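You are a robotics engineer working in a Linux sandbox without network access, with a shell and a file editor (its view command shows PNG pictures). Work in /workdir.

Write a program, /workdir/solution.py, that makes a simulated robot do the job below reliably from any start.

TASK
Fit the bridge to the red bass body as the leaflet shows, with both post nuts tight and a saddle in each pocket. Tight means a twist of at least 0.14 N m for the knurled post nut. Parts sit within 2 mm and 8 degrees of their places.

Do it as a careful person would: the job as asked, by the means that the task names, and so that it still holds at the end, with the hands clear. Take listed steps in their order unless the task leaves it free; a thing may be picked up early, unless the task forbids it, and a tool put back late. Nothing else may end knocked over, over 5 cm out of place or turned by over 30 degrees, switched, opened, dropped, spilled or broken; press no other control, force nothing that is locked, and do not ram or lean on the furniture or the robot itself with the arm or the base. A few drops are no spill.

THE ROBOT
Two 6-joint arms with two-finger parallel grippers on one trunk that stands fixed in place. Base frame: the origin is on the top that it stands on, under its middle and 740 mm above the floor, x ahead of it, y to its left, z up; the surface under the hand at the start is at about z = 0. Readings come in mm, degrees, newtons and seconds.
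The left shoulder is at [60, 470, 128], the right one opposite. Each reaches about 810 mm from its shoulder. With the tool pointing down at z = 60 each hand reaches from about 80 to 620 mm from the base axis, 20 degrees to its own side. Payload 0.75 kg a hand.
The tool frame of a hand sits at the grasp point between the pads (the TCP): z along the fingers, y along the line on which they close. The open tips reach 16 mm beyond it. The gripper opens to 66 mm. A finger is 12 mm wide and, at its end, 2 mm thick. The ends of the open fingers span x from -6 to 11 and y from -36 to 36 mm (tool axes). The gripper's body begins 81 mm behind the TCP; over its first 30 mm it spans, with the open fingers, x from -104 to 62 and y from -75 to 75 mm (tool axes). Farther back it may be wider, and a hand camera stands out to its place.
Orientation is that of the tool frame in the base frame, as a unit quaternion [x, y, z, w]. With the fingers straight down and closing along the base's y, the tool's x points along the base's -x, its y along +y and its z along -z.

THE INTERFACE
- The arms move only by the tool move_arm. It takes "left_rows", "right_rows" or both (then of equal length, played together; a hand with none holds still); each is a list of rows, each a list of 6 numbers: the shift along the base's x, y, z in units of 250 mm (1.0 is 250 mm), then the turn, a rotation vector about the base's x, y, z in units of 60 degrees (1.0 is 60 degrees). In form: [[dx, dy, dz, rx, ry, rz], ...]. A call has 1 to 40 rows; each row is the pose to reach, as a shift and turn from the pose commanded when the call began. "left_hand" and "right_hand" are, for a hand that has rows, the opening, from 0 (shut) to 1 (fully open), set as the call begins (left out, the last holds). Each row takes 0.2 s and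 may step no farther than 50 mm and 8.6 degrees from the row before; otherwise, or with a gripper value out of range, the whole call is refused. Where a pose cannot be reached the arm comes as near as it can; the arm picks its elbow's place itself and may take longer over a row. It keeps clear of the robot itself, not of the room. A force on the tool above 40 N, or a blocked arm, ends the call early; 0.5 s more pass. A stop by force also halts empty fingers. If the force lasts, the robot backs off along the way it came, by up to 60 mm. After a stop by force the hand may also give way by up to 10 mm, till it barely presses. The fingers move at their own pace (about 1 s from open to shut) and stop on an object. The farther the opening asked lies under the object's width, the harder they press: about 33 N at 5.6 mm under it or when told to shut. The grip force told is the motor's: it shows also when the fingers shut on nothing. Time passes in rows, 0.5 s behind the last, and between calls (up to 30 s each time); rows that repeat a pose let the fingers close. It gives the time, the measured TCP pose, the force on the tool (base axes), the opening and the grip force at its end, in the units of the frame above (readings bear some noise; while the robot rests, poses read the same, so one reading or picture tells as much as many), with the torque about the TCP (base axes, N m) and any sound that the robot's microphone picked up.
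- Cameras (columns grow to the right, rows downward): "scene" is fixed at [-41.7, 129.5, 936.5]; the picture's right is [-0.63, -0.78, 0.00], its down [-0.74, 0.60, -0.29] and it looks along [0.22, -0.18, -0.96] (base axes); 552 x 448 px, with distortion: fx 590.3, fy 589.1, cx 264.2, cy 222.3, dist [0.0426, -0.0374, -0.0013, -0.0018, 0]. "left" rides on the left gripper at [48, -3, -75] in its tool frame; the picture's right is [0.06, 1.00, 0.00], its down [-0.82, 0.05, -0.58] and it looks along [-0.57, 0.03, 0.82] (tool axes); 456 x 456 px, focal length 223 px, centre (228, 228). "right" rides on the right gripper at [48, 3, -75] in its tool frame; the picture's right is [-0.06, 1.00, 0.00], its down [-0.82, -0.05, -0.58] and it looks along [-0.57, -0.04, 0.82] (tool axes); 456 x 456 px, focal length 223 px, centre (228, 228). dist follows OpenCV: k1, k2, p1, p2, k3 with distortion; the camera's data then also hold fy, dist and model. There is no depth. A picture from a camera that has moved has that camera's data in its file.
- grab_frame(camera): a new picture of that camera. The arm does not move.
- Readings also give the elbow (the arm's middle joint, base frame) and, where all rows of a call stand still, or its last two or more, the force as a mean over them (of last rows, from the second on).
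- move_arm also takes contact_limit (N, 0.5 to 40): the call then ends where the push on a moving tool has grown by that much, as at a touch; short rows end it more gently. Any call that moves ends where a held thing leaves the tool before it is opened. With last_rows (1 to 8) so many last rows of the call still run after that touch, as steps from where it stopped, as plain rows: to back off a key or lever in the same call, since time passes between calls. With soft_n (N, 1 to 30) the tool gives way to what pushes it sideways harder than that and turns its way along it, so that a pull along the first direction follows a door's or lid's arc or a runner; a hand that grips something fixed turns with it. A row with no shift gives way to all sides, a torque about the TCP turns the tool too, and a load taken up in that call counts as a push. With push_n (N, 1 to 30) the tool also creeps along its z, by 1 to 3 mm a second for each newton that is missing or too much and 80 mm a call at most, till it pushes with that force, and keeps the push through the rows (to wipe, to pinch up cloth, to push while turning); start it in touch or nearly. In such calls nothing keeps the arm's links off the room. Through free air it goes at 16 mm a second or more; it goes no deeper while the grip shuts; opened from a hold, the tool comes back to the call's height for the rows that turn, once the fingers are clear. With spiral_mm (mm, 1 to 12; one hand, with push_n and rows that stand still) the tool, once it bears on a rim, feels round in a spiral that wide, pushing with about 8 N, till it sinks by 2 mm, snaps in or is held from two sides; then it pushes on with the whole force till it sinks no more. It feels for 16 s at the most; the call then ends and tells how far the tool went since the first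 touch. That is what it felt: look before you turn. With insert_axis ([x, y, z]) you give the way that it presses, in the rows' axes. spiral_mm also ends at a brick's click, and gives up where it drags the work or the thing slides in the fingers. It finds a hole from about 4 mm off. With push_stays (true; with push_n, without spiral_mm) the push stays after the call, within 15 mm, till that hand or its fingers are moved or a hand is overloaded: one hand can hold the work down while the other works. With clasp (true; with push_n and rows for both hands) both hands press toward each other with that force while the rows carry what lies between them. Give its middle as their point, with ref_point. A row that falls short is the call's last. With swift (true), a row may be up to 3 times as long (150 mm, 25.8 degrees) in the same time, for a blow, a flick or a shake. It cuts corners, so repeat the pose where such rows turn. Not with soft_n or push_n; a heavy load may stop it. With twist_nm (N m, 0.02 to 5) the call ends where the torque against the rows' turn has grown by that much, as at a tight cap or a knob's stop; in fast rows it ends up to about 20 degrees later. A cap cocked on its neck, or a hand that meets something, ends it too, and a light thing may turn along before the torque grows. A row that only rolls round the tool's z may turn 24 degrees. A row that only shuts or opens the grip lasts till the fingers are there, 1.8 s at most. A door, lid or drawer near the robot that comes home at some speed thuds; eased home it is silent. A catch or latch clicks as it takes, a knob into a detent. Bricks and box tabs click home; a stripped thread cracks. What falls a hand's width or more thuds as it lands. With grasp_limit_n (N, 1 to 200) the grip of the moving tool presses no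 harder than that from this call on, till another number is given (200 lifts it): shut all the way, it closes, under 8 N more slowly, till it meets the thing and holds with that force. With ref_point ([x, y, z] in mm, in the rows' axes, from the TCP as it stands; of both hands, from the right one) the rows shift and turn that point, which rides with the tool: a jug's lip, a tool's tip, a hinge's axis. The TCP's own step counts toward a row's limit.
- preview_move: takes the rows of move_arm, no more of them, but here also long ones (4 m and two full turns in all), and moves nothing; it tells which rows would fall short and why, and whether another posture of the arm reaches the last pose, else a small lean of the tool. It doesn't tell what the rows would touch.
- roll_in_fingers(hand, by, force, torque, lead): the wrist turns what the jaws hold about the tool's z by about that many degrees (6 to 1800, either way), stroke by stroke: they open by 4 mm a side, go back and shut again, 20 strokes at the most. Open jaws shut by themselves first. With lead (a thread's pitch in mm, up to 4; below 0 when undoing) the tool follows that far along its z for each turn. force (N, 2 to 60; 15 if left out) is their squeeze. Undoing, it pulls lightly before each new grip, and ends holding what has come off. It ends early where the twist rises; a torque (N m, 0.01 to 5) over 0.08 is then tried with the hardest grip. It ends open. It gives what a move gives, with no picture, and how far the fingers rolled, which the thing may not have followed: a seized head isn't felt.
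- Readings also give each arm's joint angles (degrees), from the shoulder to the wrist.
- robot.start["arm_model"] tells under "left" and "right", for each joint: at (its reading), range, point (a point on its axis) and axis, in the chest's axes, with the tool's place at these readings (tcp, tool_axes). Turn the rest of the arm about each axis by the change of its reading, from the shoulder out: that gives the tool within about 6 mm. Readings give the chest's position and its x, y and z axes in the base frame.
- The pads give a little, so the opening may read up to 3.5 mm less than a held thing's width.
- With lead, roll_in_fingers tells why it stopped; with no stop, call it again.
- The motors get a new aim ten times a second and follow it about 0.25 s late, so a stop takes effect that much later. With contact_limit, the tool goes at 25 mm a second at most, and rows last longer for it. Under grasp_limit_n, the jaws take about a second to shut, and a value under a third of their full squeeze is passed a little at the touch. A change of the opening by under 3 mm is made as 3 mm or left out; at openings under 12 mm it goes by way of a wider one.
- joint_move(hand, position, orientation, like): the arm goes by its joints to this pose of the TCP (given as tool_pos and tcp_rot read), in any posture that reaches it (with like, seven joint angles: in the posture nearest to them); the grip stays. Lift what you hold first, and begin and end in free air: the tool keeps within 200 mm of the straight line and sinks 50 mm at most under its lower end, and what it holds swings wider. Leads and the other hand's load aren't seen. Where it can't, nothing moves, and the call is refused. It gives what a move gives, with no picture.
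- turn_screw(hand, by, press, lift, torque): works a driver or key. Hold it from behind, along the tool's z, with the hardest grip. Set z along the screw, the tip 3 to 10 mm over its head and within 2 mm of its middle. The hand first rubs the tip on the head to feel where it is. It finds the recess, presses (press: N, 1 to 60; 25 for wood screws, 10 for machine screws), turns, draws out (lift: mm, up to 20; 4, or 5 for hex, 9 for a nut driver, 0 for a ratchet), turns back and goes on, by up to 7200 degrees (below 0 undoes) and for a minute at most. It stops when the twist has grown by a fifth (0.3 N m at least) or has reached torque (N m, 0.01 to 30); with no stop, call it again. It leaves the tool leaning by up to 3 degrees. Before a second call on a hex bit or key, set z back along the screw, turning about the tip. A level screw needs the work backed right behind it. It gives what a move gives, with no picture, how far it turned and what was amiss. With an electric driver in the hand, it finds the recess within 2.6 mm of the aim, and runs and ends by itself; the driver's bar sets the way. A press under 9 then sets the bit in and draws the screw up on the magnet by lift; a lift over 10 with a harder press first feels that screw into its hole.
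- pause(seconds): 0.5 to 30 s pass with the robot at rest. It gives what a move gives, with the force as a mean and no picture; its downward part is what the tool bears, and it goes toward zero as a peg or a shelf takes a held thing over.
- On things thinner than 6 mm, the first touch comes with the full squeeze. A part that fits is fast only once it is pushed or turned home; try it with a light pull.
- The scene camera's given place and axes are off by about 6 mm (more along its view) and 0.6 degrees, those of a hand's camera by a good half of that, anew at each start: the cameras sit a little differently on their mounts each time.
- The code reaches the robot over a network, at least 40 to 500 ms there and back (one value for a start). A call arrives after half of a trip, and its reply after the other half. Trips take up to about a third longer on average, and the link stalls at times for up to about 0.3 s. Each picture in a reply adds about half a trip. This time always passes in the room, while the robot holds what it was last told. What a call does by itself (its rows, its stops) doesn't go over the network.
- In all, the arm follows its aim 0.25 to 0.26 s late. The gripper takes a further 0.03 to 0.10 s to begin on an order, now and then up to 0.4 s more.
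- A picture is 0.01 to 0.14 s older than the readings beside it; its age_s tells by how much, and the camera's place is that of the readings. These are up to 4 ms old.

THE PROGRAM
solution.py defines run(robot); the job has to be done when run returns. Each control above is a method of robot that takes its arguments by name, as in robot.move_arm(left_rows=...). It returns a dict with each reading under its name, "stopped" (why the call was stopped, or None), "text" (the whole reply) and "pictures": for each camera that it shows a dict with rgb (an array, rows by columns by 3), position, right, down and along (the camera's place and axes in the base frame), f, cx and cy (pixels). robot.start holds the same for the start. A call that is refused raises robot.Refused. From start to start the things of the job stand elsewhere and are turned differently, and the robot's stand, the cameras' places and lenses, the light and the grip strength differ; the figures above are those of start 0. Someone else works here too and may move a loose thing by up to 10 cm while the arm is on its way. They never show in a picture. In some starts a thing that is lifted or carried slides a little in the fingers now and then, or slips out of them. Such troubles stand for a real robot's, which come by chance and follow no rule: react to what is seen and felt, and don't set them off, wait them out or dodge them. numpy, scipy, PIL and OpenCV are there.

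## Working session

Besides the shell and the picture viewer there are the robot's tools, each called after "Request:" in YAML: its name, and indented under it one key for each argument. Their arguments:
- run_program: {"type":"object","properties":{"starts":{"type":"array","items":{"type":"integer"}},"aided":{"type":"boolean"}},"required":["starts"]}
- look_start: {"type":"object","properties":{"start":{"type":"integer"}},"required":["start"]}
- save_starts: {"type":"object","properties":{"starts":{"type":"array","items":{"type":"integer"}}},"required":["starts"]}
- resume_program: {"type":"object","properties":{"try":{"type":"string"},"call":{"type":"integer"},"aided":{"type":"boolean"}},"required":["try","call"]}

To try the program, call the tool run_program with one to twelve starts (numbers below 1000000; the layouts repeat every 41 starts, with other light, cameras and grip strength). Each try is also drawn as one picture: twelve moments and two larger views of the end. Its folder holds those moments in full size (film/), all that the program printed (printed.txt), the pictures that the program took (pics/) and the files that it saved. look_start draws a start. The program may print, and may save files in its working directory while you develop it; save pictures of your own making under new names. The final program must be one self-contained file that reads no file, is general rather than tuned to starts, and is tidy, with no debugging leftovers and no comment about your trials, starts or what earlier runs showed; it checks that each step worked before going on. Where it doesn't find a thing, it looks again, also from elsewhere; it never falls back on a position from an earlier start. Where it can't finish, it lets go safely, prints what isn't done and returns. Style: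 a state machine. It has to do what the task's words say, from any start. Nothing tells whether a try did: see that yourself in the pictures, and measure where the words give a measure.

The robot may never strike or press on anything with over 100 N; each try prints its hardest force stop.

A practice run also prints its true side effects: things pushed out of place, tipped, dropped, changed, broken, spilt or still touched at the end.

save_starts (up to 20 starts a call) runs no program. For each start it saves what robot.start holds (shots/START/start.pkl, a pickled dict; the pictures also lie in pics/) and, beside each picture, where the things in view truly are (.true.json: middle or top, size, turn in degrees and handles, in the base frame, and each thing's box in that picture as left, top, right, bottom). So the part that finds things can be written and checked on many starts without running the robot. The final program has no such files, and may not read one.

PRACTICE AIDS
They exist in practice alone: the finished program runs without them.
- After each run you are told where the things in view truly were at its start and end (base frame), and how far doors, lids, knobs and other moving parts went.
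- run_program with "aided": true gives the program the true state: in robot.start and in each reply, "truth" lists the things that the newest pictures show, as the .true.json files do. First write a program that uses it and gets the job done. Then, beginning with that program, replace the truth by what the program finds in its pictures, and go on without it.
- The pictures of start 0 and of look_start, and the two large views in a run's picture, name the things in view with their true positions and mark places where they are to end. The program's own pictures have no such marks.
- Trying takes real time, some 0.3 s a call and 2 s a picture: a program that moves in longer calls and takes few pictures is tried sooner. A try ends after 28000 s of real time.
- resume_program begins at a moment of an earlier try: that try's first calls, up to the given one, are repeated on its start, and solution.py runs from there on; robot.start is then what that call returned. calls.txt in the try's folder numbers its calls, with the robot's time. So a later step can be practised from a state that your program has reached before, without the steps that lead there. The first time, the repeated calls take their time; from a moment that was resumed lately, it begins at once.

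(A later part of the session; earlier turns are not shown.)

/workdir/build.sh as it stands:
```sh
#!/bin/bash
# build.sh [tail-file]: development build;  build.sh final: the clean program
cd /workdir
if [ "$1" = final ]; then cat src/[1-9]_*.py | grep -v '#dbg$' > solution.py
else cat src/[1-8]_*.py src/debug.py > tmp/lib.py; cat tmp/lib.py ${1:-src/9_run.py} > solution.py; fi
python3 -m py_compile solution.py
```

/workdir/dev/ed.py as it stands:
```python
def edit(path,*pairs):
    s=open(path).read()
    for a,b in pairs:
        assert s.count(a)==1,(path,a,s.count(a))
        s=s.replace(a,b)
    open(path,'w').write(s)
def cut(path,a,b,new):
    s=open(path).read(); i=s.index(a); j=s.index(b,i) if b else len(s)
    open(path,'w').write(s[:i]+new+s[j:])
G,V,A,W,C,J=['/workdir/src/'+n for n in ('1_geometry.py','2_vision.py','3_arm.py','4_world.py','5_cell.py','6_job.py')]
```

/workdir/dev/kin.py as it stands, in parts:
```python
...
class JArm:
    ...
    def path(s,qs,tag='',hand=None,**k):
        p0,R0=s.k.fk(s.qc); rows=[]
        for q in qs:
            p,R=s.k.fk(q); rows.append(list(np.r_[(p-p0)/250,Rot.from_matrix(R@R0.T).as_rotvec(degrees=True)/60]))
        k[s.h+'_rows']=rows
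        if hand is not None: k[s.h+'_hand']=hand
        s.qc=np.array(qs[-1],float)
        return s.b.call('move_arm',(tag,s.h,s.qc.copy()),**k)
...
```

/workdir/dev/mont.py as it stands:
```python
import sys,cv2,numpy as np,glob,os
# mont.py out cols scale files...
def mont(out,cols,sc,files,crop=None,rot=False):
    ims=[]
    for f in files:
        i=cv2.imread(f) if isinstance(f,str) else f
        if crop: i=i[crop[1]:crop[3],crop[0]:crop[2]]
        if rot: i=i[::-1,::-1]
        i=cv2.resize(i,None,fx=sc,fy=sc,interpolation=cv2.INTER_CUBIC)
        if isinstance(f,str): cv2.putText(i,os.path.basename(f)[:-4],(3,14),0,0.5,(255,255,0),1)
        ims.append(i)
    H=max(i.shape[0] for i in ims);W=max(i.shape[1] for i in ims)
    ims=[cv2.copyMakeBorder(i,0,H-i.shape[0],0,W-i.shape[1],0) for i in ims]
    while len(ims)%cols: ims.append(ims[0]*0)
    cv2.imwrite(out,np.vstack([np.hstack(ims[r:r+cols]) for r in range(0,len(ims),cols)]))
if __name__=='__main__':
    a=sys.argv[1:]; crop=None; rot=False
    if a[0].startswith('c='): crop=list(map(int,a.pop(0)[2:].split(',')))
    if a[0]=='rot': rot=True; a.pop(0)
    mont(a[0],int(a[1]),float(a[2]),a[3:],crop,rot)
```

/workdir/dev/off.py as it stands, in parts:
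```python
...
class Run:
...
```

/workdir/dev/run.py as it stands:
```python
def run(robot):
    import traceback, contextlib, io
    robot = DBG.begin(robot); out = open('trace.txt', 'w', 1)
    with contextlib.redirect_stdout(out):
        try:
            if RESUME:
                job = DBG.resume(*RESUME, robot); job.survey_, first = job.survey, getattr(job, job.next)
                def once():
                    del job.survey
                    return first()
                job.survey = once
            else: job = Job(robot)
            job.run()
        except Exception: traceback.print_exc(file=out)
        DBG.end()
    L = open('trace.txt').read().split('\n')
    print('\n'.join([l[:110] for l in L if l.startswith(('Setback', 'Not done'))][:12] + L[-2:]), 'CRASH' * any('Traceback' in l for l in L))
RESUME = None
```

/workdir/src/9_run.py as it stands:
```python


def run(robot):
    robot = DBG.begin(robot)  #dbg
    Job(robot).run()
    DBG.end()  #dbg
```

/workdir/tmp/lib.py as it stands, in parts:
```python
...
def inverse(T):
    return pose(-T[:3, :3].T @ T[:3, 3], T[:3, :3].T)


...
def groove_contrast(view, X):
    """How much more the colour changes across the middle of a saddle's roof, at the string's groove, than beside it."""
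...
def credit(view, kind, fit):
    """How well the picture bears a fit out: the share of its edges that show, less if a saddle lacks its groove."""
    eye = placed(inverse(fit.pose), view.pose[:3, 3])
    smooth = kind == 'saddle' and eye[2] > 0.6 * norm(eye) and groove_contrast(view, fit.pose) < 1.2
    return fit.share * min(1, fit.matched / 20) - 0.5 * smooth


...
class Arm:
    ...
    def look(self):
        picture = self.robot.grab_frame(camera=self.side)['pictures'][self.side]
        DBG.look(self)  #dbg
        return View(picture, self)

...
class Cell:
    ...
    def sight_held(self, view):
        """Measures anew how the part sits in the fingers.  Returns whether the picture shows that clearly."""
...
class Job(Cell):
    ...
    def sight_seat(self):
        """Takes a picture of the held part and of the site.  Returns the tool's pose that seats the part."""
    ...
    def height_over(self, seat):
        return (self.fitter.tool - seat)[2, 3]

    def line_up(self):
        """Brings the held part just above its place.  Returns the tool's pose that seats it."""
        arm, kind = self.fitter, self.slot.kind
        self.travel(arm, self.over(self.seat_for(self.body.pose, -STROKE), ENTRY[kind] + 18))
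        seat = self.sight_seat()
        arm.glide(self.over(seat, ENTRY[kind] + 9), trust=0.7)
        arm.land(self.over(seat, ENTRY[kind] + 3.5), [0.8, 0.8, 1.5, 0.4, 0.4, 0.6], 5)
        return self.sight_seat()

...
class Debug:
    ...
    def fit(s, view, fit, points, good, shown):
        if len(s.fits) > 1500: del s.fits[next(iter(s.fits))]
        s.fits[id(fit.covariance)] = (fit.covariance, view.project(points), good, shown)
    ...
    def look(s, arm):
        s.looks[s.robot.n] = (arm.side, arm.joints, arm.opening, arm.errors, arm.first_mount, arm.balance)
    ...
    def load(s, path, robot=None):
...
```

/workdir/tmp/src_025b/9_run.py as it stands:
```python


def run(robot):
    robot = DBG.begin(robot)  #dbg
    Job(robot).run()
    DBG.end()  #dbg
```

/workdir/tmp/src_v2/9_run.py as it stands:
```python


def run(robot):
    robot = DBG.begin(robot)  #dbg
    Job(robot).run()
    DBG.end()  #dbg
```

```bash
cd /workdir && python3 - <<'E'
exec(open('/workdir/dev/ed.py').read())
edit(V,("groove_contrast(view, fit.pose) < 1.2","groove_contrast(view, fit.pose) < 1"))
edit(J,("""            seat = self.sight_seat()
            if self.height_over(seat) < 2.2:
                return self.inspect
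""","""            place = seat @ self.held
            self.sight_held(arm.look())
            if self.height_over(place @ inverse(self.held)) < 2.2:
                return self.inspect
"""))
E
grep -B7 -A3 "body is not where" runs/025_start*/trace.txt | cut -c1-220; grep -h " site " runs/025_start*/trace.txt | awk '{print $3,$4}' | sort -k2 -n | head -12;  grep -h " site " runs/025_start*/trace.txt | awk '{print $3,$4}' | sort -n | head -12
```

```text
runs/025_start28/trace.txt-#229 centre [-1.24 -0.44 -0.27 -0.96  1.14 -0.01]
runs/025_start28/trace.txt-   #231 move_arm {'twist_nm': 0.1} stopped: stopped in row 2 (left hand): the torque grew by the amount asked; the commanded pose is now the measured one | 
runs/025_start28/trace.txt-#232 == tighten 1
runs/025_start28/trace.txt-#234 site 76 0.67 [ 4.   -4.38  2.71  0.24  0.21  0.35]
runs/025_start28/trace.txt-#234 fitted nut 53 0.72 [-0.18 -0.27 -0.83  0.01 -0.01  0.  ] ('TRUE', [426.0, 18.0, 62.0], -98.0, 0)
runs/025_start28/trace.txt-#234 centre [-8.9   0.12 -1.48  0.69 -5.19 -0.02]
runs/025_start28/trace.txt-#236 site 29 0.29 [-4.24  5.14 -4.12 -0.21  0.09 -0.09]
runs/025_start28/trace.txt:Setback: the body is not where it was
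runs/025_start28/trace.txt-#236 == recover 1
runs/025_start28/trace.txt-#238 == survey 1
runs/025_start28/trace.txt-#247 fingers right 108 0.98 [-0.05  0.02 -0.06]
29 0.29
50 0.62
49 0.66
49 0.67
51 0.67
76 0.67
43 0.68
49 0.68
50 0.68
51 0.68
51 0.68
51 0.68
29 0.29
38 0.78
39 0.8
39 0.87
43 0.68
43 0.73
45 0.79
45 0.92
48 0.83
49 0.66
49 0.67
49 0.68
```

```bash
cd /workdir && ./build.sh dev/run.py
```

```text
(no output)
```

Request:
run_program:
  starts: [28,7,13,10,21,14]
  aided: true

```text
start 28: the program ran to its end; ended at 2060 s after 606 calls; force stops 2, the hardest at 40 N; side effects: none; picture: runs/029_start28/film.png
truly, at the start (base frame, mm): bridge bar middle [343.0, 199.0, 5.0], turned -83.0 degrees; brass saddle middle [229.0, 206.0, 8.0], turned -106.0 degrees; brass saddle middle [435.0, 198.0, 8.0], turned 16.0 degrees; brass saddle middle [457.0, 278.0, 8.0], turned 93.0 degrees; brass saddle middle [272.0, 127.0, 8.0], turned 40.0 degrees; knurled post nut middle [486.0, 228.0, 5.0], turned 31.0 degrees; pole piece middle [301.0, 343.0, 19.0], turned 90.0 degrees; pole piece middle [301.0, 309.0, 19.0], turned 90.0 degrees; pole piece middle [301.0, 377.0, 19.0], turned 90.0 degrees; wound coil middle [368.0, 360.0, 6.0], turned -88.0 degrees; pole piece middle [265.0, 343.0, 19.0], turned 90.0 degrees; pole piece middle [265.0, 309.0, 19.0], turned 90.0 degrees; wound coil middle [428.0, 360.0, 6.0], turned -93.0 degrees; pole piece middle [301.0, 411.0, 19.0], turned 90.0 degrees; pole piece middle [265.0, 377.0, 19.0], turned 90.0 degrees; red bass body middle [383.0, -124.0, 32.0], turned -90.0 degrees
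truly, at the end (base frame, mm): bridge bar middle [375.0, 22.0, 52.0], turned -89.0 degrees; brass saddle middle [346.0, 25.0, 60.0], turned 91.0 degrees; brass saddle middle [403.0, 20.0, 60.0], turned 90.0 degrees; brass saddle middle [384.0, 22.0, 60.0], turned 90.0 degrees; brass saddle middle [365.0, 24.0, 60.0], turned 91.0 degrees; knurled post nut middle [325.0, 21.0, 62.0], turned -34.0 degrees; knurled post nut middle [425.0, 23.0, 62.0], turned -70.0 degrees; pole piece middle [301.0, 377.0, 19.0], turned 90.0 degrees; pole piece middle [301.0, 411.0, 19.0], turned 90.0 degrees; pole piece middle [301.0, 343.0, 19.0], turned 90.0 degrees; pole piece middle [265.0, 377.0, 19.0], turned 90.0 degrees; pole piece middle [265.0, 411.0, 19.0], turned 90.0 degrees; pole piece middle [265.0, 343.0, 19.0], turned 90.0 degrees; pole piece middle [301.0, 309.0, 19.0], turned 90.0 degrees; wound coil middle [368.0, 360.0, 6.0], turned -88.0 degrees; pole piece middle [265.0, 309.0, 19.0], turned 90.0 degrees
Setback: the left arm: stopped in row 11 (left hand): the force on the tool passed its limit at 40 N (the read
Setback: the left arm: stopped in row 5 (left hand): the force on the tool passed its limit at 40 N (the readi
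Setback: the saddle is not as it was
calls 606 real s 1750 cpu 122

start 7: the program ran to its end; ended at 1437 s after 417 calls; force stops 0; side effects: none; picture: runs/029_start7/film.png
truly, at the start (base frame, mm): bridge bar middle [412.0, 3.0, 5.0], turned -85.0 degrees; brass saddle middle [456.0, 77.0, 8.0], turned 131.0 degrees; brass saddle middle [221.0, -23.0, 8.0], turned 37.0 degrees; brass saddle middle [205.0, 32.0, 8.0], turned -37.0 degrees; brass saddle middle [557.0, 143.0, 8.0], turned 89.0 degrees; knurled post nut middle [87.0, -6.0, 5.0], turned 36.0 degrees; knurled post nut middle [303.0, -6.0, 5.0], turned -82.0 degrees; pole piece middle [301.0, 159.0, 19.0], turned 90.0 degrees; pole piece middle [301.0, 193.0, 19.0], turned 90.0 degrees; pole piece middle [265.0, 159.0, 19.0], turned 90.0 degrees; pole piece middle [265.0, 193.0, 19.0], turned 90.0 degrees; pole piece middle [301.0, 227.0, 19.0], turned 90.0 degrees; pole piece middle [265.0, 227.0, 19.0], turned 90.0 degrees; wound coil middle [368.0, 210.0, 6.0], turned -88.0 degrees; pole piece middle [301.0, 261.0, 19.0], turned 90.0 degrees; pole piece middle [265.0, 261.0, 19.0], turned 90.0 degrees
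truly, at the end (base frame, mm): bridge bar middle [379.0, -140.0, 52.0], turned -89.0 degrees; brass saddle middle [369.0, -139.0, 60.0], turned 91.0 degrees; brass saddle middle [407.0, -143.0, 60.0], turned 91.0 degrees; brass saddle middle [388.0, -141.0, 60.0], turned -90.0 degrees; brass saddle middle [350.0, -138.0, 60.0], turned 91.0 degrees; knurled post nut middle [329.0, -141.0, 62.0], turned -133.0 degrees; knurled post nut middle [429.0, -140.0, 62.0], turned 61.0 degrees; pole piece middle [301.0, 261.0, 19.0], turned 90.0 degrees; pole piece middle [265.0, 261.0, 19.0], turned 90.0 degrees; red bass body middle [380.0, -275.0, 32.0], turned -89.0 degrees; pole piece middle [301.0, 227.0, 19.0], turned 90.0 degrees; pole piece middle [265.0, 227.0, 19.0], turned 90.0 degrees; pole piece middle [301.0, 193.0, 19.0], turned 90.0 degrees; wound coil middle [368.0, 210.0, 6.0], turned -88.0 degrees; pole piece middle [265.0, 193.0, 19.0], turned 90.0 degrees; wound coil middle [428.0, 210.0, 6.0], turned -93.0 degrees
calls 417 real s 1048 cpu 97

start 13: the program ran to its end; ended at 1166 s after 317 calls; force stops 0; side effects: none; picture: runs/029_start13/film.png
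truly, at the start (base frame, mm): bridge bar middle [350.0, -99.0, 5.0], turned -86.0 degrees; brass saddle middle [372.0, -16.0, 8.0], turned 8.0 degrees; brass saddle middle [452.0, -44.0, 8.0], turned -140.0 degrees; brass saddle middle [148.0, -96.0, 8.0], turned -97.0 degrees; brass saddle middle [43.0, -241.0, 8.0], turned 166.0 degrees; knurled post nut middle [553.0, 11.0, 5.0], turned -24.0 degrees; knurled post nut middle [428.0, 42.0, 5.0], turned -166.0 degrees; alnico bar middle [308.0, 485.0, 18.0], turned -90.0 degrees; pickup leaflet middle [592.0, 300.0, 133.0], turned -90.0 degrees; red bass body middle [333.0, -374.0, 32.0], turned -90.0 degrees; pole piece middle [251.0, 161.0, 19.0], turned 90.0 degrees; bridge leaflet middle [600.0, -270.0, 133.0], turned -90.0 degrees; pole piece middle [215.0, 161.0, 19.0], turned 90.0 degrees; wound coil middle [378.0, 110.0, 6.0], turned -93.0 degrees; pole piece middle [251.0, 127.0, 19.0], turned 90.0 degrees; wound coil middle [318.0, 110.0, 6.0], turned -88.0 degrees
truly, at the end (base frame, mm): bridge bar middle [333.0, -240.0, 52.0], turned -90.0 degrees; brass saddle middle [372.0, -16.0, 8.0], turned 8.0 degrees; brass saddle middle [452.0, -44.0, 8.0], turned -140.0 degrees; brass saddle middle [148.0, -96.0, 8.0], turned -97.0 degrees; brass saddle middle [43.0, -241.0, 8.0], turned 166.0 degrees; knurled post nut middle [553.0, 11.0, 5.0], turned -24.0 degrees; knurled post nut middle [138.0, -160.0, 5.0], turned -45.0 degrees; red bass body middle [333.0, -374.0, 32.0], turned -90.0 degrees; pickup leaflet middle [592.0, 300.0, 133.0], turned -90.0 degrees; bridge leaflet middle [600.0, -270.0, 133.0], turned -90.0 degrees; pole piece middle [251.0, 161.0, 19.0], turned 90.0 degrees; pole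 piece middle [215.0, 161.0, 19.0], turned 90.0 degrees; pole piece middle [251.0, 127.0, 19.0], turned 90.0 degrees; pole piece middle [215.0, 127.0, 19.0], turned 90.0 degrees; wound coil middle [318.0, 110.0, 6.0], turned -88.0 degrees; wound coil middle [378.0, 110.0, 6.0], turned -93.0 degrees
Setback: the body is not where it was
Setback: the body is not where it was
Setback: the body is not where it was
Setback: the body is not where it was
Setback: the body is not where it was
Setback: the body is not where it was
Not done: the nut at +50 mm along the bridge.
Not done: the nut at -50 mm along the bridge.
Not done: the saddle at +28 mm along the bridge.
Not done: the saddle at +10 mm along the bridge.
Not done: the saddle at -10 mm along the bridge.
Not done: the saddle at -28 mm along the bridge.
calls 317 real s 831 cpu 112

start 10: the program ran to its end; ended at 1313 s after 384 calls; force stops 0; side effects: none; picture: runs/029_start10/film.png
truly, at the start (base frame, mm): bridge bar middle [488.0, -13.0, 5.0], turned 75.0 degrees; brass saddle middle [365.0, -151.0, 8.0], turned 11.0 degrees; brass saddle middle [124.0, -194.0, 8.0], turned -13.0 degrees; brass saddle middle [319.0, -173.0, 8.0], turned 39.0 degrees; brass saddle middle [230.0, -84.0, 8.0], turned -168.0 degrees; knurled post nut middle [95.0, -136.0, 5.0], turned 151.0 degrees; knurled post nut middle [408.0, -165.0, 5.0], turned -170.0 degrees; red bass body middle [333.0, -424.0, 32.0], turned -90.0 degrees; alnico bar middle [308.0, 435.0, 18.0], turned -90.0 degrees; brass base plate middle [233.0, 435.0, 26.0], turned -90.0 degrees; bridge leaflet middle [592.0, -280.0, 133.0], turned -90.0 degrees; pickup leaflet middle [592.0, 250.0, 133.0], turned -90.0 degrees
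truly, at the end (base frame, mm): bridge bar middle [323.0, -290.0, 52.0], turned 92.0 degrees; brass saddle middle [333.0, -291.0, 60.0], turned 92.0 degrees; brass saddle middle [314.0, -290.0, 60.0], turned -89.0 degrees; brass saddle middle [295.0, -288.0, 60.0], turned -89.0 degrees; brass saddle middle [352.0, -292.0, 60.0], turned -88.0 degrees; knurled post nut middle [273.0, -292.0, 62.0], turned -4.0 degrees; knurled post nut middle [373.0, -289.0, 62.0], turned 3.0 degrees; red bass body middle [327.0, -425.0, 32.0], turned -88.0 degrees; alnico bar middle [308.0, 435.0, 18.0], turned -90.0 degrees; brass base plate middle [233.0, 435.0, 26.0], turned -90.0 degrees; bridge leaflet middle [592.0, -280.0, 133.0], turned -90.0 degrees; pickup leaflet middle [592.0, 250.0, 133.0], turned -90.0 degrees; pole piece middle [251.0, 111.0, 19.0], turned 90.0 degrees; pole piece middle [215.0, 111.0, 19.0], turned 90.0 degrees; pole piece middle [251.0, 77.0, 19.0], turned 90.0 degrees; pole piece middle [215.0, 77.0, 19.0], turned 90.0 degrees
Setback: the saddle does not show clearly in the fingers
calls 384 real s 971 cpu 78

start 21: the program ran to its end; ended at 1338 s after 388 calls; force stops 0; side effects: none; picture: runs/029_start21/film.png
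truly, at the start (base frame, mm): bridge bar middle [448.0, -112.0, 5.0], turned -95.0 degrees; brass saddle middle [231.0, -12.0, 8.0], turned 132.0 degrees; brass saddle middle [269.0, -116.0, 8.0], turned -121.0 degrees; brass saddle middle [370.0, -44.0, 8.0], turned 20.0 degrees; brass saddle middle [286.0, -74.0, 8.0], turned 125.0 degrees; knurled post nut middle [528.0, 10.0, 5.0], turned 85.0 degrees; knurled post nut middle [351.0, -88.0, 5.0], turned -105.0 degrees; pole piece middle [301.0, 59.0, 19.0], turned 90.0 degrees; pole piece middle [265.0, 59.0, 19.0], turned 90.0 degrees; pole piece middle [301.0, 93.0, 19.0], turned 90.0 degrees; pole piece middle [265.0, 93.0, 19.0], turned 90.0 degrees; pole piece middle [301.0, 127.0, 19.0], turned 90.0 degrees; pole piece middle [265.0, 127.0, 19.0], turned 90.0 degrees; wound coil middle [368.0, 110.0, 6.0], turned -88.0 degrees; pole piece middle [301.0, 161.0, 19.0], turned 90.0 degrees; pole piece middle [265.0, 161.0, 19.0], turned 90.0 degrees
truly, at the end (base frame, mm): bridge bar middle [374.0, -242.0, 52.0], turned -88.0 degrees; brass saddle middle [383.0, -243.0, 60.0], turned 92.0 degrees; brass saddle middle [364.0, -242.0, 60.0], turned -89.0 degrees; brass saddle middle [402.0, -245.0, 60.0], turned 92.0 degrees; brass saddle middle [345.0, -240.0, 60.0], turned 92.0 degrees; knurled post nut middle [323.0, -244.0, 62.0], turned -145.0 degrees; knurled post nut middle [423.0, -241.0, 62.0], turned 31.0 degrees; red bass body middle [377.0, -377.0, 32.0], turned -88.0 degrees; pole piece middle [301.0, 161.0, 19.0], turned 90.0 degrees; pole piece middle [301.0, 127.0, 19.0], turned 90.0 degrees; pickup leaflet middle [642.0, 300.0, 133.0], turned -90.0 degrees; pole piece middle [265.0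, 127.0, 19.0], turned 90.0 degrees; bridge leaflet middle [650.0, -269.0, 133.0], turned -91.0 degrees; wound coil middle [368.0, 110.0, 6.0], turned -88.0 degrees; pole piece middle [301.0, 93.0, 19.0], turned 90.0 degrees; pole piece middle [265.0, 93.0, 19.0], turned 90.0 degrees
calls 388 real s 1003 cpu 76

start 14: the program ran to its end; ended at 1966 s after 515 calls; force stops 0; side effects: none; picture: runs/029_start14/film.png
truly, at the start (base frame, mm): bridge bar middle [579.0, 189.0, 5.0], turned 97.0 degrees; brass saddle middle [227.0, 128.0, 8.0], turned 168.0 degrees; brass saddle middle [109.0, 129.0, 8.0], turned 157.0 degrees; brass saddle middle [277.0, 97.0, 8.0], turned 40.0 degrees; brass saddle middle [347.0, 38.0, 8.0], turned -164.0 degrees; knurled post nut middle [457.0, 70.0, 5.0], turned 172.0 degrees; knurled post nut middle [384.0, 44.0, 5.0], turned -13.0 degrees; red bass body middle [383.0, -224.0, 32.0], turned -90.0 degrees; pole piece middle [301.0, 209.0, 19.0], turned 90.0 degrees; pole piece middle [265.0, 209.0, 19.0], turned 90.0 degrees; pole piece middle [301.0, 243.0, 19.0], turned 90.0 degrees; pole piece middle [265.0, 243.0, 19.0], turned 90.0 degrees; pole piece middle [301.0, 277.0, 19.0], turned 90.0 degrees; pole piece middle [265.0, 277.0, 19.0], turned 90.0 degrees; pole piece middle [301.0, 311.0, 19.0], turned 90.0 degrees; pole piece middle [265.0, 311.0, 19.0], turned 90.0 degrees
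truly, at the end (base frame, mm): bridge bar middle [380.0, -90.0, 52.0], turned 90.0 degrees; brass saddle middle [389.0, -92.0, 60.0], turned 91.0 degrees; brass saddle middle [351.0, -87.0, 60.0], turned 90.0 degrees; brass saddle middle [370.0, -89.0, 60.0], turned 91.0 degrees; brass saddle middle [408.0, -93.0, 60.0], turned -90.0 degrees; knurled post nut middle [430.0, -90.0, 62.0], turned 11.0 degrees; knurled post nut middle [330.0, -91.0, 62.0], turned -158.0 degrees; pole piece middle [301.0, 311.0, 19.0], turned 90.0 degrees; pole piece middle [265.0, 311.0, 19.0], turned 90.0 degrees; pole piece middle [301.0, 277.0, 19.0], turned 90.0 degrees; pole piece middle [265.0, 277.0, 19.0], turned 90.0 degrees; wound coil middle [368.0, 260.0, 6.0], turned -88.0 degrees; wound coil middle [428.0, 260.0, 6.0], turned -93.0 degrees; red bass body middle [381.0, -225.0, 32.0], turned -89.0 degrees; brass base plate middle [283.0, 635.0, 26.0], turned -90.0 degrees; alnico bar middle [358.0, 635.0, 18.0], turned -90.0 degrees
Setback: the body is not where it was
calls 515 real s 1362 cpu 166
```

```bash
cd /workdir && grep -v "land" runs/029_start13/trace.txt | sed -n '1,110p' | cut -c1-200
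```

```text
#0 == survey 
#9 fingers right 92 0.84 [-2.12  3.33 -1.11]
#9 fingers right 90 0.82 [-2.46  3.32 -0.65]
#9 fingers right 105 0.95 [-2.51  3.34 -0.46]
#9 fingers right 104 0.95 [-2.41  3.38 -0.45]
#9 body right 147 0.9 [ 329.18 -246.73   -1.4    -1.16   -0.3    -3.64]
#18 fingers left 85 0.77 [-0.37 -1.03  0.94]
#18 fingers left 84 0.76 [ 0.09 -0.99  0.81]
#18 fingers left 82 0.75 [ 0.05 -1.02  0.82]
#18 fingers left 89 0.81 [-0.07 -1.01  0.17]
#21 body right 162 0.92 [ 336.7  -238.34    3.56    0.13   -0.04   -3.59]
#23 body right 174 0.99 [ 330.5  -239.98    0.7    -0.5    -0.11   -0.11]
#25 body right 153 0.87 [ 332.1  -238.77   -1.71   -0.55   -0.49    0.12]
#28 body left 172 0.98 [ 332.39 -240.42    2.32   -0.92    0.93    1.53]
left errors [ 0.05  0.3  -0.32 -0.27  0.54 -1.5  -0.01 -0.09  0.14 -0.01  0.   -0.05  0.01 -0.06  0.01]
right errors [-0.19 -0.48  0.5   0.64 -0.71 -3.9   0.01  0.09  0.08 -0.01 -0.02 -0.02  0.1  -0.05 -0.02]
body [ 332.28 -238.48    0.21] parts [('saddle', 147, -96, 0), ('saddle', 450, -43, 0), ('saddle', 42, -242, 0), ('bar', 349, -98, 4), ('saddle', 371, -14, 0), ('nut', 426, 44, 0), ('nut', 553, 13, 0)
chi [('rbo', 2.3), ('rbo', 1.5), ('rbo', 1.6), ('rbo', 2.3), ('lbo', 0.7)]
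#30 == choose 
#30 == approach 0
#30 plan bar right 0.2 True [351.91 -97.93  17.7   -0.     0.     4.07]
#33 measure bar 239 0.96 0.96 [350.17 -99.42   0.21   0.17  -0.1    3.75] ('TRUE', [350.0, -99.0, 5.0], -86.0, 0)
#33 plan bar right 0.3 True [353.15 -99.23  17.91   0.    -0.     3.75]
#33 == grasp 0
#35 measure bar 215 0.9 0.9 [350.1  -99.29   0.59   0.27   0.09   3.81] 
#38 measure bar 196 0.83 0.83 [349.89 -99.69   0.4    0.29   0.08   3.72] 
#38 grasp off [-0.4   0.54  0.26 -0.24 -0.16  0.05]
#41 in hand 175 0.79 0.79 change [ 0.16 -0.11  0.16 -0.66 -0.36 -0.12] at [ 2.7  -0.11 18.13] width 27.8
#41 == fit_bar 0
#43 in hand 165 0.75 0.75 change [-0.04  0.02  0.03 -0.36 -0.16  0.06] at [ 2.66 -0.09 18.16] width 27.8
#43 site 85 0.98 [ 0.51 -0.43  0.22  0.09  0.06 -0.24]
#43 part from place [-1.4   1.24 34.32  0.15 -0.13  0.24] ('TRUE', [332.0, -238.0, 86.0], -90.0, 1)
#46 in hand 173 0.78 0.78 change [ 0.05  0.01 -0.   -0.09  0.02  0.  ] at [ 2.71 -0.08 18.15] width 27.8
#46 site 70 0.88 [ 0.14 -0.32  0.21 -0.18 -0.06  0.  ]
#46 part from place [-0.63 -0.11 20.48  0.26  0.24 -0.25] ('TRUE', [333.0, -240.0, 72.0], -90.0, 1)
#48 in hand 176 0.8 0.8 change [-0.03 -0.02 -0.04  0.02  0.3   0.01] at [ 2.68 -0.11 18.11] width 27.8
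#48 site 63 0.83 [ 0.18 -0.01  0.54 -0.17 -0.09  0.03]
#48 part from place [ 0.06  0.12 13.7   0.1   0.23 -0.07] ('TRUE', [333.0, -239.0, 66.0], -90.0, 1)
#50 in hand 156 0.71 0.71 change [ 0.12  0.01 -0.22  0.06  0.26  0.  ] at [ 2.8 -0.1 17.9] width 27.8
#50 site 61 0.85 [ 0.03 -0.27  0.07 -0.21 -0.13 -0.04]
#50 part from place [ 0.11 -0.08  0.61  0.06  0.06 -0.06] ('TRUE', [333.0, -240.0, 52.0], -90.0, 1)
#50 == inspect 0
#53 site 83 0.87 [-0.24 -0.29  0.02 -0.07  0.02  0.02]
#53 fitted bar 192 0.77 0.77 [ 0.31 -0.03  0.54  0.42 -0.25 -0.15] ('TRUE', [333.0, -240.0, 52.0], -90.0, 0)
#53 == choose 0
#53 == approach 1
#53 plan nut left 8.2 False [426.1   43.82  17.7    0.     0.   -30.  ]
#56 measure nut 68 0.92 0.92 [426.48  42.82  -0.94   0.02  -0.09  -0.  ] ('TRUE', [333.0, -240.0, 52.0], -90.0, 0)
#56 plan nut left 8.0 False [426.91  42.57  16.76  -0.    -0.   -30.  ]
#56 == grasp 1
#58 measure nut 57 0.77 0.77 [426.5   42.57  -1.08   0.04  -0.04  -0.  ] 
#61 measure nut 53 0.72 0.72 [426.78  42.2   -1.36   0.04  -0.12   0.  ] 
#61 grasp off [ 0.06  0.53 -0.64 -0.04  0.08  0.04]
#64 in hand 31 0.67 0.67 change [-0.37  0.12  0.83  0.01  0.08  0.  ] at [ 0.2   0.12 17.9 ] width 16.6
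#64 == set_down 1
#64 spot 1.2 [320.   0.   0.]
#66 in hand 29 0.63 0.63 change [ 0.04  0.04 -0.09  0.09 -0.33  0.  ] at [ 0.25  0.16 17.81] width 16.6
#70 == approach 1
#70 plan nut right 0.0 True [320.34   0.03  17.7    0.     0.     0.12]
#73 measure nut 65 0.88 0.88 [320.67   0.46  -1.85  -0.05  -0.15   0.12] ('TRUE', [320.0, 0.0, 5.0], -166.0, 0)
#73 plan nut right 0.0 True [321.16   0.47  15.85   0.     0.     0.12]
#73 == grasp 1
#75 measure nut 56 0.76 0.76 [321.52   0.22  -1.93   0.08  -0.16   0.12] 
#80 measure nut 35 0.47 0.47 [321.39   0.33  -1.56   0.    -0.13   0.12] 
#80 grasp off [ 0.02 -0.34  0.41  0.09  0.    0.1 ]
#83 in hand 33 0.7 0.7 change [-0.8  -0.13  0.84  0.05 -1.39  0.  ] at [-0.29 -0.13 18.96] width 16.6
#83 == start_nut 1
#86 in hand 40 0.85 0.85 change [-0.09  0.03  0.26  0.09  1.13  0.  ] at [-0.38 -0.1  19.22] width 16.6
#86 site 37 0.86 [ 0.48  0.71 -0.05 -0.01  0.01  0.61]
#86 part from place [  -0.29   -1.35   21.69   -0.86   -0.09 -153.32] ('TRUE', [384.0, -240.0, 85.0], 42.0, 1)
#89 in hand 40 0.85 0.85 change [-0.2  -0.06  0.46 -0.03  0.05 -0.  ] at [-0.58 -0.16 19.67] width 16.6
#89 site 27 0.69 [-0.07 -0.33 -0.45  0.02  0.01  0.52]
Setback: the body is not where it was
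#89 == recover 1
#91 == survey 1
#100 body right 87 0.84 [ 333.07 -239.47   -1.04   -1.     -0.18    0.38]
#110 body right 152 0.86 [ 331.86 -237.68    0.82   -0.02   -0.2     0.24]
#110 new saddle [451.07 -43.08   0.  ]
#110 new nut [552.19  12.11   0.  ]
#110 new saddle [372.   -14.83   0.  ]
#110 new saddle [146.89 -96.08   0.  ]
#110 new saddle [  42.71 -241.32    0.  ]
left errors [ 0.05  0.3  -0.31 -0.27  0.52 -1.51 -0.01 -0.08  0.14 -0.01  0.   -0.05  0.02 -0.06  0.01]
right errors [-0.2  -0.45  0.5   0.65 -0.72 -3.91  0.01  0.08  0.04 -0.   -0.02 -0.02  0.11 -0.06 -0.02]
body [ 331.87 -237.79    0.22] parts [('saddle', 451, -43, 0), ('nut', 552, 12, 0), ('saddle', 372, -15, 0), ('saddle', 147, -96, 0), ('saddle', 43, -241, 0)]
chi [('rbo', 2.6), ('rbo', 1.2), ('rbo', 1.2), ('rbo', 2.6), ('lbo', 0.7), ('rbo', 1.1)]
#110 == set_down 1
#110 spot 1.9 [ 240. -120.  -30.]
#112 in hand 32 0.68 0.68 change [ 0.25 -0.05 -0.57 -0.18 -0.62 -0.  ] at [-0.33 -0.22 19.11] width 16.6
#116 == approach 1
#116 plan nut right 0.3 True [ 240.8  -121.49   17.7     0.      0.    -60.02]
#118 measure nut 70 0.96 0.96 [ 239.74 -120.09   -0.49   -0.1    -0.17  -30.02] ('TRUE', [239.0, -120.0, 5.0], 165.0, 0)
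#118 plan nut right 0.1 True [ 239.98 -120.51   17.21    0.     -0.    -60.02]
#118 == grasp 1
#120 measure nut 62 0.84 0.84 [ 239.86 -120.52   -1.72   -0.14   -0.28  -30.02] 
#122 measure nut 58 0.78 0.78 [ 239.95 -120.83   -1.38   -0.09   -0.21  -30.02] 
#122 grasp off [-0.28  0.32  0.27  0.14 -0.08 -0.15]
#125 in hand 35 0.74 0.74 change [-0.29 -0.17  0.73 -0.09 -0.27  0.  ] at [-0.12 -0.17 18.69] width 16.6
#125 == start_nut 1
#128 in hand 41 0.87 0.87 change [-0.43  0.01  1.01 -0.06  0.41 -0.  ] at [-0.55 -0.16 19.7 ] width 16.6
#128 site 39 0.89 [ 1.65 -1.43 -0.6  -0.08 -0.02  0.58]
#128 part from place [  -3.35   -0.89   24.35   -0.5    -0.26 -122.98] ('TRUE', [381.0, -239.0, 88.0], 73.0, 1)
#132 in hand 40 0.85 0.85 change [-0.14 -0.    0.34  0.04 -0.01  0.  ] at [-0.69 -0.16 20.04] width 16.6
#132 site 31 0.84 [-0.08 -0.19 -0.47  0.    0.02  0.12]
Setback: the body is not where it was
#132 == recover 1
#134 == survey 1
#143 body right 89 0.79 [ 332.43 -241.09   -3.39   -1.84    0.51    0.09]
#153 body right 156 0.89 [ 333.19 -238.69   -1.62   -0.57   -0.71    0.08]
#153 new saddle [450.9  -44.11   0.  ]
```

```bash
cd /workdir && cd runs/029_start13 && python3 ../../dev/mont.py /tmp/m.png 3 1 pics/$(ls pics | sort -n | sed -n 1p) $(python3 - <<'E'
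exec(open('/workdir/dev/off.py').read())
r=Run('029_start13'); print(r.files[86],r.files[89],r.files[132])
E
) dbg/086_site.png dbg/089_site.png; ls pics | head -5
```

```text
000_left.json
000_left.png
000_right.json
000_right.png
000_scene.jsonTraceback (most recent call last):
  File "/workdir/runs/029_start13/../../dev/mont.py", line 20, in <module>
    mont(a[0],int(a[1]),float(a[2]),a[3:],crop,rot)
    ~~~~^^^^^^^^^^^^^^^^^^^^^^^^^^^^^^^^^^^^^^^^^^^
  File "/workdir/runs/029_start13/../../dev/mont.py", line 9, in mont
    i=cv2.resize(i,None,fx=sc,fy=sc,interpolation=cv2.INTER_CUBIC)
cv2.error: OpenCV(4.12.0) /io/opencv/modules/imgproc/src/resize.cpp:4208: error: (-215:Assertion failed) !ssize.empty() in function 'resize'
```

View /tmp/m.png

```text
The path /tmp/m.png does not exist. Please provide a valid path.
```

```bash
cd /workdir && cat > dev/pic.py <<'E'
# pic.py run cols scale call|file ...   -> /tmp/m.png
import sys,os,pickle,glob
sys.path.insert(0,'/workdir/dev'); from mont import mont
d='/workdir/runs/'+sys.argv[1]; log=pickle.load(open(d+'/log.pkl','rb'))[1]
g=[i+1 for i,l in enumerate(log) if l[0]=='grab_frame']
f=sorted(glob.glob(d+'/pics/*.png'),key=lambda p:int(os.path.basename(p).split('_')[0])); files=dict(zip(g,f[len(f)-len(g):]))
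L=[]
for a in sys.argv[4:]: L+= [files[int(a)]] if a.isdigit() else sorted(glob.glob(d+'/'+a))
mont('/tmp/m.png',int(sys.argv[2]),float(sys.argv[3]),L)
E
python3 dev/pic.py 029_start13 3 1 86 89 132 dbg/086_site.png dbg/089_site.png
```

```text
(no output)
```

View /tmp/m.png

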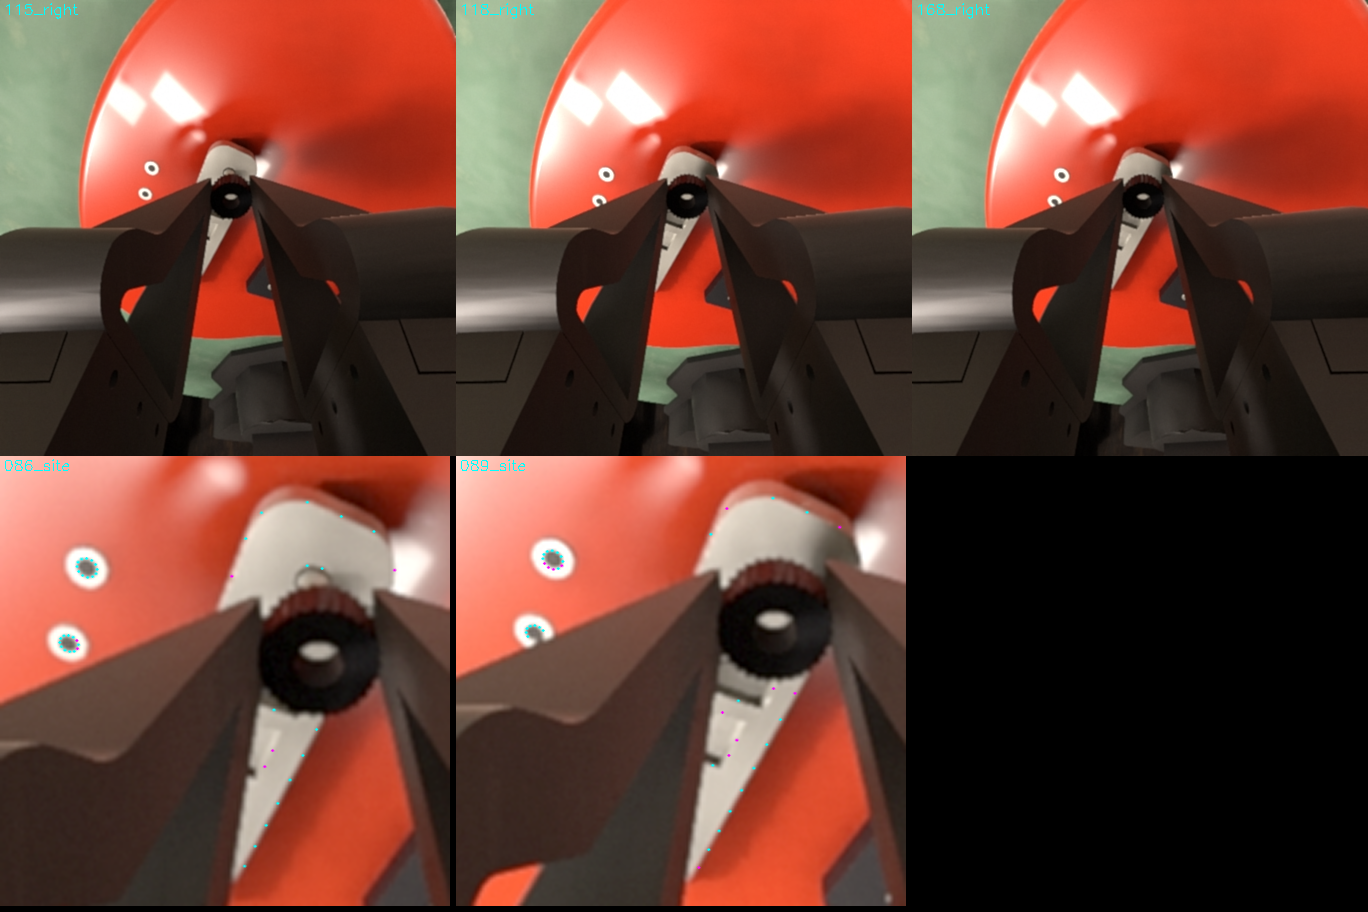

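```bash
cd /workdir && for s in 28 14 10; do echo "=== $s"; grep -B7 -A2 "^Setback" runs/029_start$s/trace.txt | cut -c1-190; done; for s in 28 7 10 21 14; do echo $s $(awk '/==/{st=$3 $4} / site /{if($3<55||$4<0.7) printf "%s:%s:%s/%s ", $1,st,$3,$4}' runs/029_start$s/trace.txt); done
```

```text
=== 28
#102   land [ 1.98 -0.52 -6.93  0.1   0.68 -0.04]
#103   land [ 0.71  0.22  0.03  0.11  0.02 -0.02]
#104 in hand 49 1.0 1.0 change [-1.78  0.02 -0.64 -0.24 -1.88 -0.01] at [-2.36  0.17 18.41] width 16.7
#104 site 88 0.99 [-1.25  2.5   0.8  -0.07  0.04  0.36]
#104 part from place [   0.46   -0.42   11.8    -0.31    0.63 -152.37] ('TRUE', [433.0, 12.0, 75.0], -75.0, 1)
#105 pressed [ 0.75  0.51 13.02 -2.42 -2.02  0.15]
   #107 move_arm {} stopped: stopped in row 11 (left hand): the force on the tool passed its limit at 40 N (the readings are from after the stop); the commanded pose is now the measured one 
Setback: the left arm: stopped in row 11 (left hand): the force on the tool passed its limit at 40 N (the readings are from after the stop); the commanded pose is now the measured one
#107 == recover 1
#110 == choose 1
--
#255 == grasp 2
#257 measure nut 50 0.69 0.69 [50.67 94.48 -1.11  0.05  0.08 -0.  ] 
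#258   land [-5.49  8.49  8.89 -1.01 -0.8  -0.04]
#259   land [-5.59  8.06  8.88 -1.39 -0.89  0.39]
#260   land [-5.75  8.1   8.81 -1.52 -0.93  0.52]
#261   land [-5.64  7.86  8.77 -1.67 -1.11  0.24]
   #262 move_arm {} stopped: stopped in row 5 (left hand): the force on the tool passed its limit at 40 N (the readings are from after the stop); the commanded pose is now the measured one |
Setback: the left arm: stopped in row 5 (left hand): the force on the tool passed its limit at 40 N (the readings are from after the stop); the commanded pose is now the measured one
#262 == recover 2
#264 == choose 2
--
#513 == inspect 3
#516 site 159 0.92 [-0.17  0.32  1.31 -0.4   0.04 -0.01]
#516 fitted saddle 70 1.0 1.0 [-0.07 -0.11 -1.37  0.06  0.16  0.56] ('TRUE', [403.0, 20.0, 60.0], 91.0, 0)
#516 == choose 3
#516 == approach 4
#516 plan saddle left 0.0 True [223.34 208.41  21.1    0.     0.     0.  ]
#518 measure saddle 36 0.95 0.45 [221.66 207.61   0.35  -0.09   0.09 -15.37] ('TRUE', [229.0, 206.0, 8.0], -106.0, 0)
Setback: the saddle is not as it was
#518 == recover 4
#520 == choose 4
=== 14
#162 site 69 0.72 [ 0.14 -0.08  0.96  0.24  0.17  0.05]
#163   land [-0.22 -0.39 -3.29  0.07 -0.04  0.08]
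#164   land [ 0.91 -1.27 -0.31  0.21  0.25 -0.13]
#164 centre [ 0.91 -1.27 -0.31  0.21  0.25 -0.13] ('TRUE', [432.0, -90.0, 62.0], 175.0, 0)
   #166 move_arm {'twist_nm': 0.1} stopped: stopped in row 18 (right hand): the torque grew by the amount asked; the commanded pose is now the measured one | 
#167 == tighten 1
#170 site 40 0.53 [-0.46 -0.8   0.07  0.14  0.03  0.35]
Setback: the body is not where it was
#170 == recover 1
#172 == survey 1
=== 10
#345 site 72 0.92 [-0.26 -0.31 -0.08 -0.2   0.08 -0.06]
#345 part from place [-0.28  0.03 21.63 -0.41 -0.45  0.13] ('TRUE', [294.0, -288.0, 83.0], -89.0, 1)
#347   land [ 0.88 -0.6  -0.32 -0.21  0.22  0.17]
#348   land [ 0.27  1.07  0.52  0.12  0.31 -0.06]
#349   land [ 1.35 -0.74 -0.34  0.13  0.09 -0.06]
#350   land [ 0.09  0.32  0.07 -0.01 -0.04  0.39]
#351 in hand 37 0.67 0.67 change [ 0.15 -0.04 -0.07 -0.15  0.75 -0.09] at [ 3.92 -0.07 22.03] width 10.8
Setback: the saddle does not show clearly in the fingers
#351 == recover 6
#353 == set_down 6
28
7 #93:start_nut1:38/0.81 #97:start_nut1:38/0.78 #262:tighten2:52/0.85
10 #66:fit_bar0:51/0.98 #83:start_nut1:45/0.68 #86:start_nut1:48/0.79 #91:start_nut1:50/0.82 #106:screw1:61/0.69 #236:tighten2:51/0.82
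21 #67:start_nut1:47/0.85 #71:start_nut1:42/0.89
14 #112:start_nut1:49/0.8 #118:start_nut1:49/0.92 #170:tighten1:40/0.53 #213:screw1:70/0.66 #221:tighten1:47/0.64 #329:tighten2:46/0.69 #505:fit_saddle6:51/0.88
```

```bash
cd /workdir && grep -h " tight " runs/029_start*/trace.txt | cut -c1-260
```

```text
#167 tight 0.019 [0.13 0.04 0.12 0.2  0.17 0.23 0.2  0.18 0.19 0.13 0.05 0.04 0.09 0.12 0.2  0.22 0.18] [0.2] 0.1 ('TRUE', [377.0, -288.0, 62.0], 2.0, 0)
#263 tight 0.028 [0.19 0.17 0.15 0.1  0.08 0.07 0.08 0.03 0.14 0.19 0.25 0.17 0.22 0.14 0.13 0.03 0.01 0.03 0.02 0.16] [0.21] 0.0 ('TRUE', [273.0, -292.0, 62.0], -4.0, 0)
#244 tight 0.023 [0.16 0.17 0.1  0.08 0.12 0.06 0.1  0.14 0.21 0.25 0.21 0.16 0.18 0.08 0.11] [0.22] 0.1 ('TRUE', [431.0, -90.0, 62.0], 10.0, 0)
#350 tight -0.021 [0.14 0.07 0.14 0.15 0.2  0.16 0.21 0.31 0.28 0.27 0.2  0.15 0.12 0.1 ] [0.29] 0.0 ('TRUE', [330.0, -91.0, 62.0], -158.0, 0)
#149 tight 0.026 [0.08 0.05 0.03 0.02 0.1  0.12 0.15 0.16 0.16 0.1  0.08 0.05 0.08 0.02 0.07 0.11 0.14 0.15 0.23] [0.17] 0.1 ('TRUE', [430.0, -240.0, 62.0], 30.0, 0)
#262 tight -0.022 [0.17 0.15 0.21 0.15 0.07 0.04 0.12 0.15 0.28 0.3  0.28 0.29 0.23 0.19 0.15] [0.29] 0.1 ('TRUE', [323.0, -244.0, 62.0], -145.0, 0)
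#194 tight 0.014 [ 0.    0.02  0.04  0.   -0.    0.02 -0.01 -0.    0.05  0.06 -0.02  0.01  0.02 -0.02  0.    0.04  0.05  0.02  0.01  0.01  0.03  0.02  0.02  0.03] [0.04] 0.1 ('TRUE', [431.0, 13.0, 63.0], -170.0, 0)
#248 tight 0.003 [0.14 0.19 0.18 0.18 0.09 0.14 0.05 0.05 0.01 0.05 0.13 0.09 0.18 0.13 0.11 0.1  0.07 0.03 0.   0.01 0.05 0.09 0.16] [0.04 0.18] 0.1 ('TRUE', [430.0, 14.0, 62.0], -70.0, 0)
#267 tight route 18.6 20
#270 tight route 4.1 20
#392 tight 0.017 [ 0.05  0.07  0.03  0.02  0.09  0.11  0.18  0.15  0.12  0.09  0.05  0.04  0.02  0.    0.06  0.09  0.13  0.12  0.15  0.14  0.07  0.08  0.03 -0.  ] [0.15] 0.0 ('TRUE', [325.0, 21.0, 62.0], -29.0, 0)
#426 tight 0.052 [-0.01  0.   -0.02  0.06  0.04  0.07  0.08  0.08  0.09  0.05  0.02  0.   -0.03  0.01  0.03  0.1   0.13  0.1   0.1   0.08  0.06 -0.02 -0.03  0.05] [0.15 0.11] 0.0 ('TRUE', [325.0, 21.0, 62.0], -31.0, 0)
#461 tight 0.05 [ 0.05  0.03  0.02 -0.    0.06  0.13  0.08  0.19  0.12  0.05  0.14 -0.    0.02 -0.02  0.05  0.14  0.14  0.15  0.12  0.11  0.02  0.03 -0.01 -0.01] [0.15 0.11 0.14] 0.1 ('TRUE', [325.0, 21.0, 62.0], -33.0, 0)
#492 tight 0.024 [0.15 0.1  0.04 0.06 0.12 0.12 0.2  0.17 0.17 0.18 0.07 0.11 0.05 0.01 0.06 0.11 0.15 0.12 0.13] [0.15 0.11 0.14 0.18] 0.0 ('TRUE', [325.0, 21.0, 62.0], -34.0, 0)
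#173 tight 0.042 [ 0.23  0.15  0.12  0.09  0.08 -0.01  0.05  0.14  0.13  0.21  0.16  0.19  0.14  0.12  0.05  0.02  0.08  0.09] [0.19] 0.1 ('TRUE', [431.0, -140.0, 62.0], 61.0, 0)
#199 tight route 4.3 16.3
#287 tight -0.012 [0.08 0.04 0.08 0.15 0.21 0.17 0.25 0.27 0.29 0.26 0.19 0.18 0.13 0.06 0.05 0.19 0.25] [0.27] 0.1 ('TRUE', [329.0, -141.0, 62.0], -133.0, 0)
```

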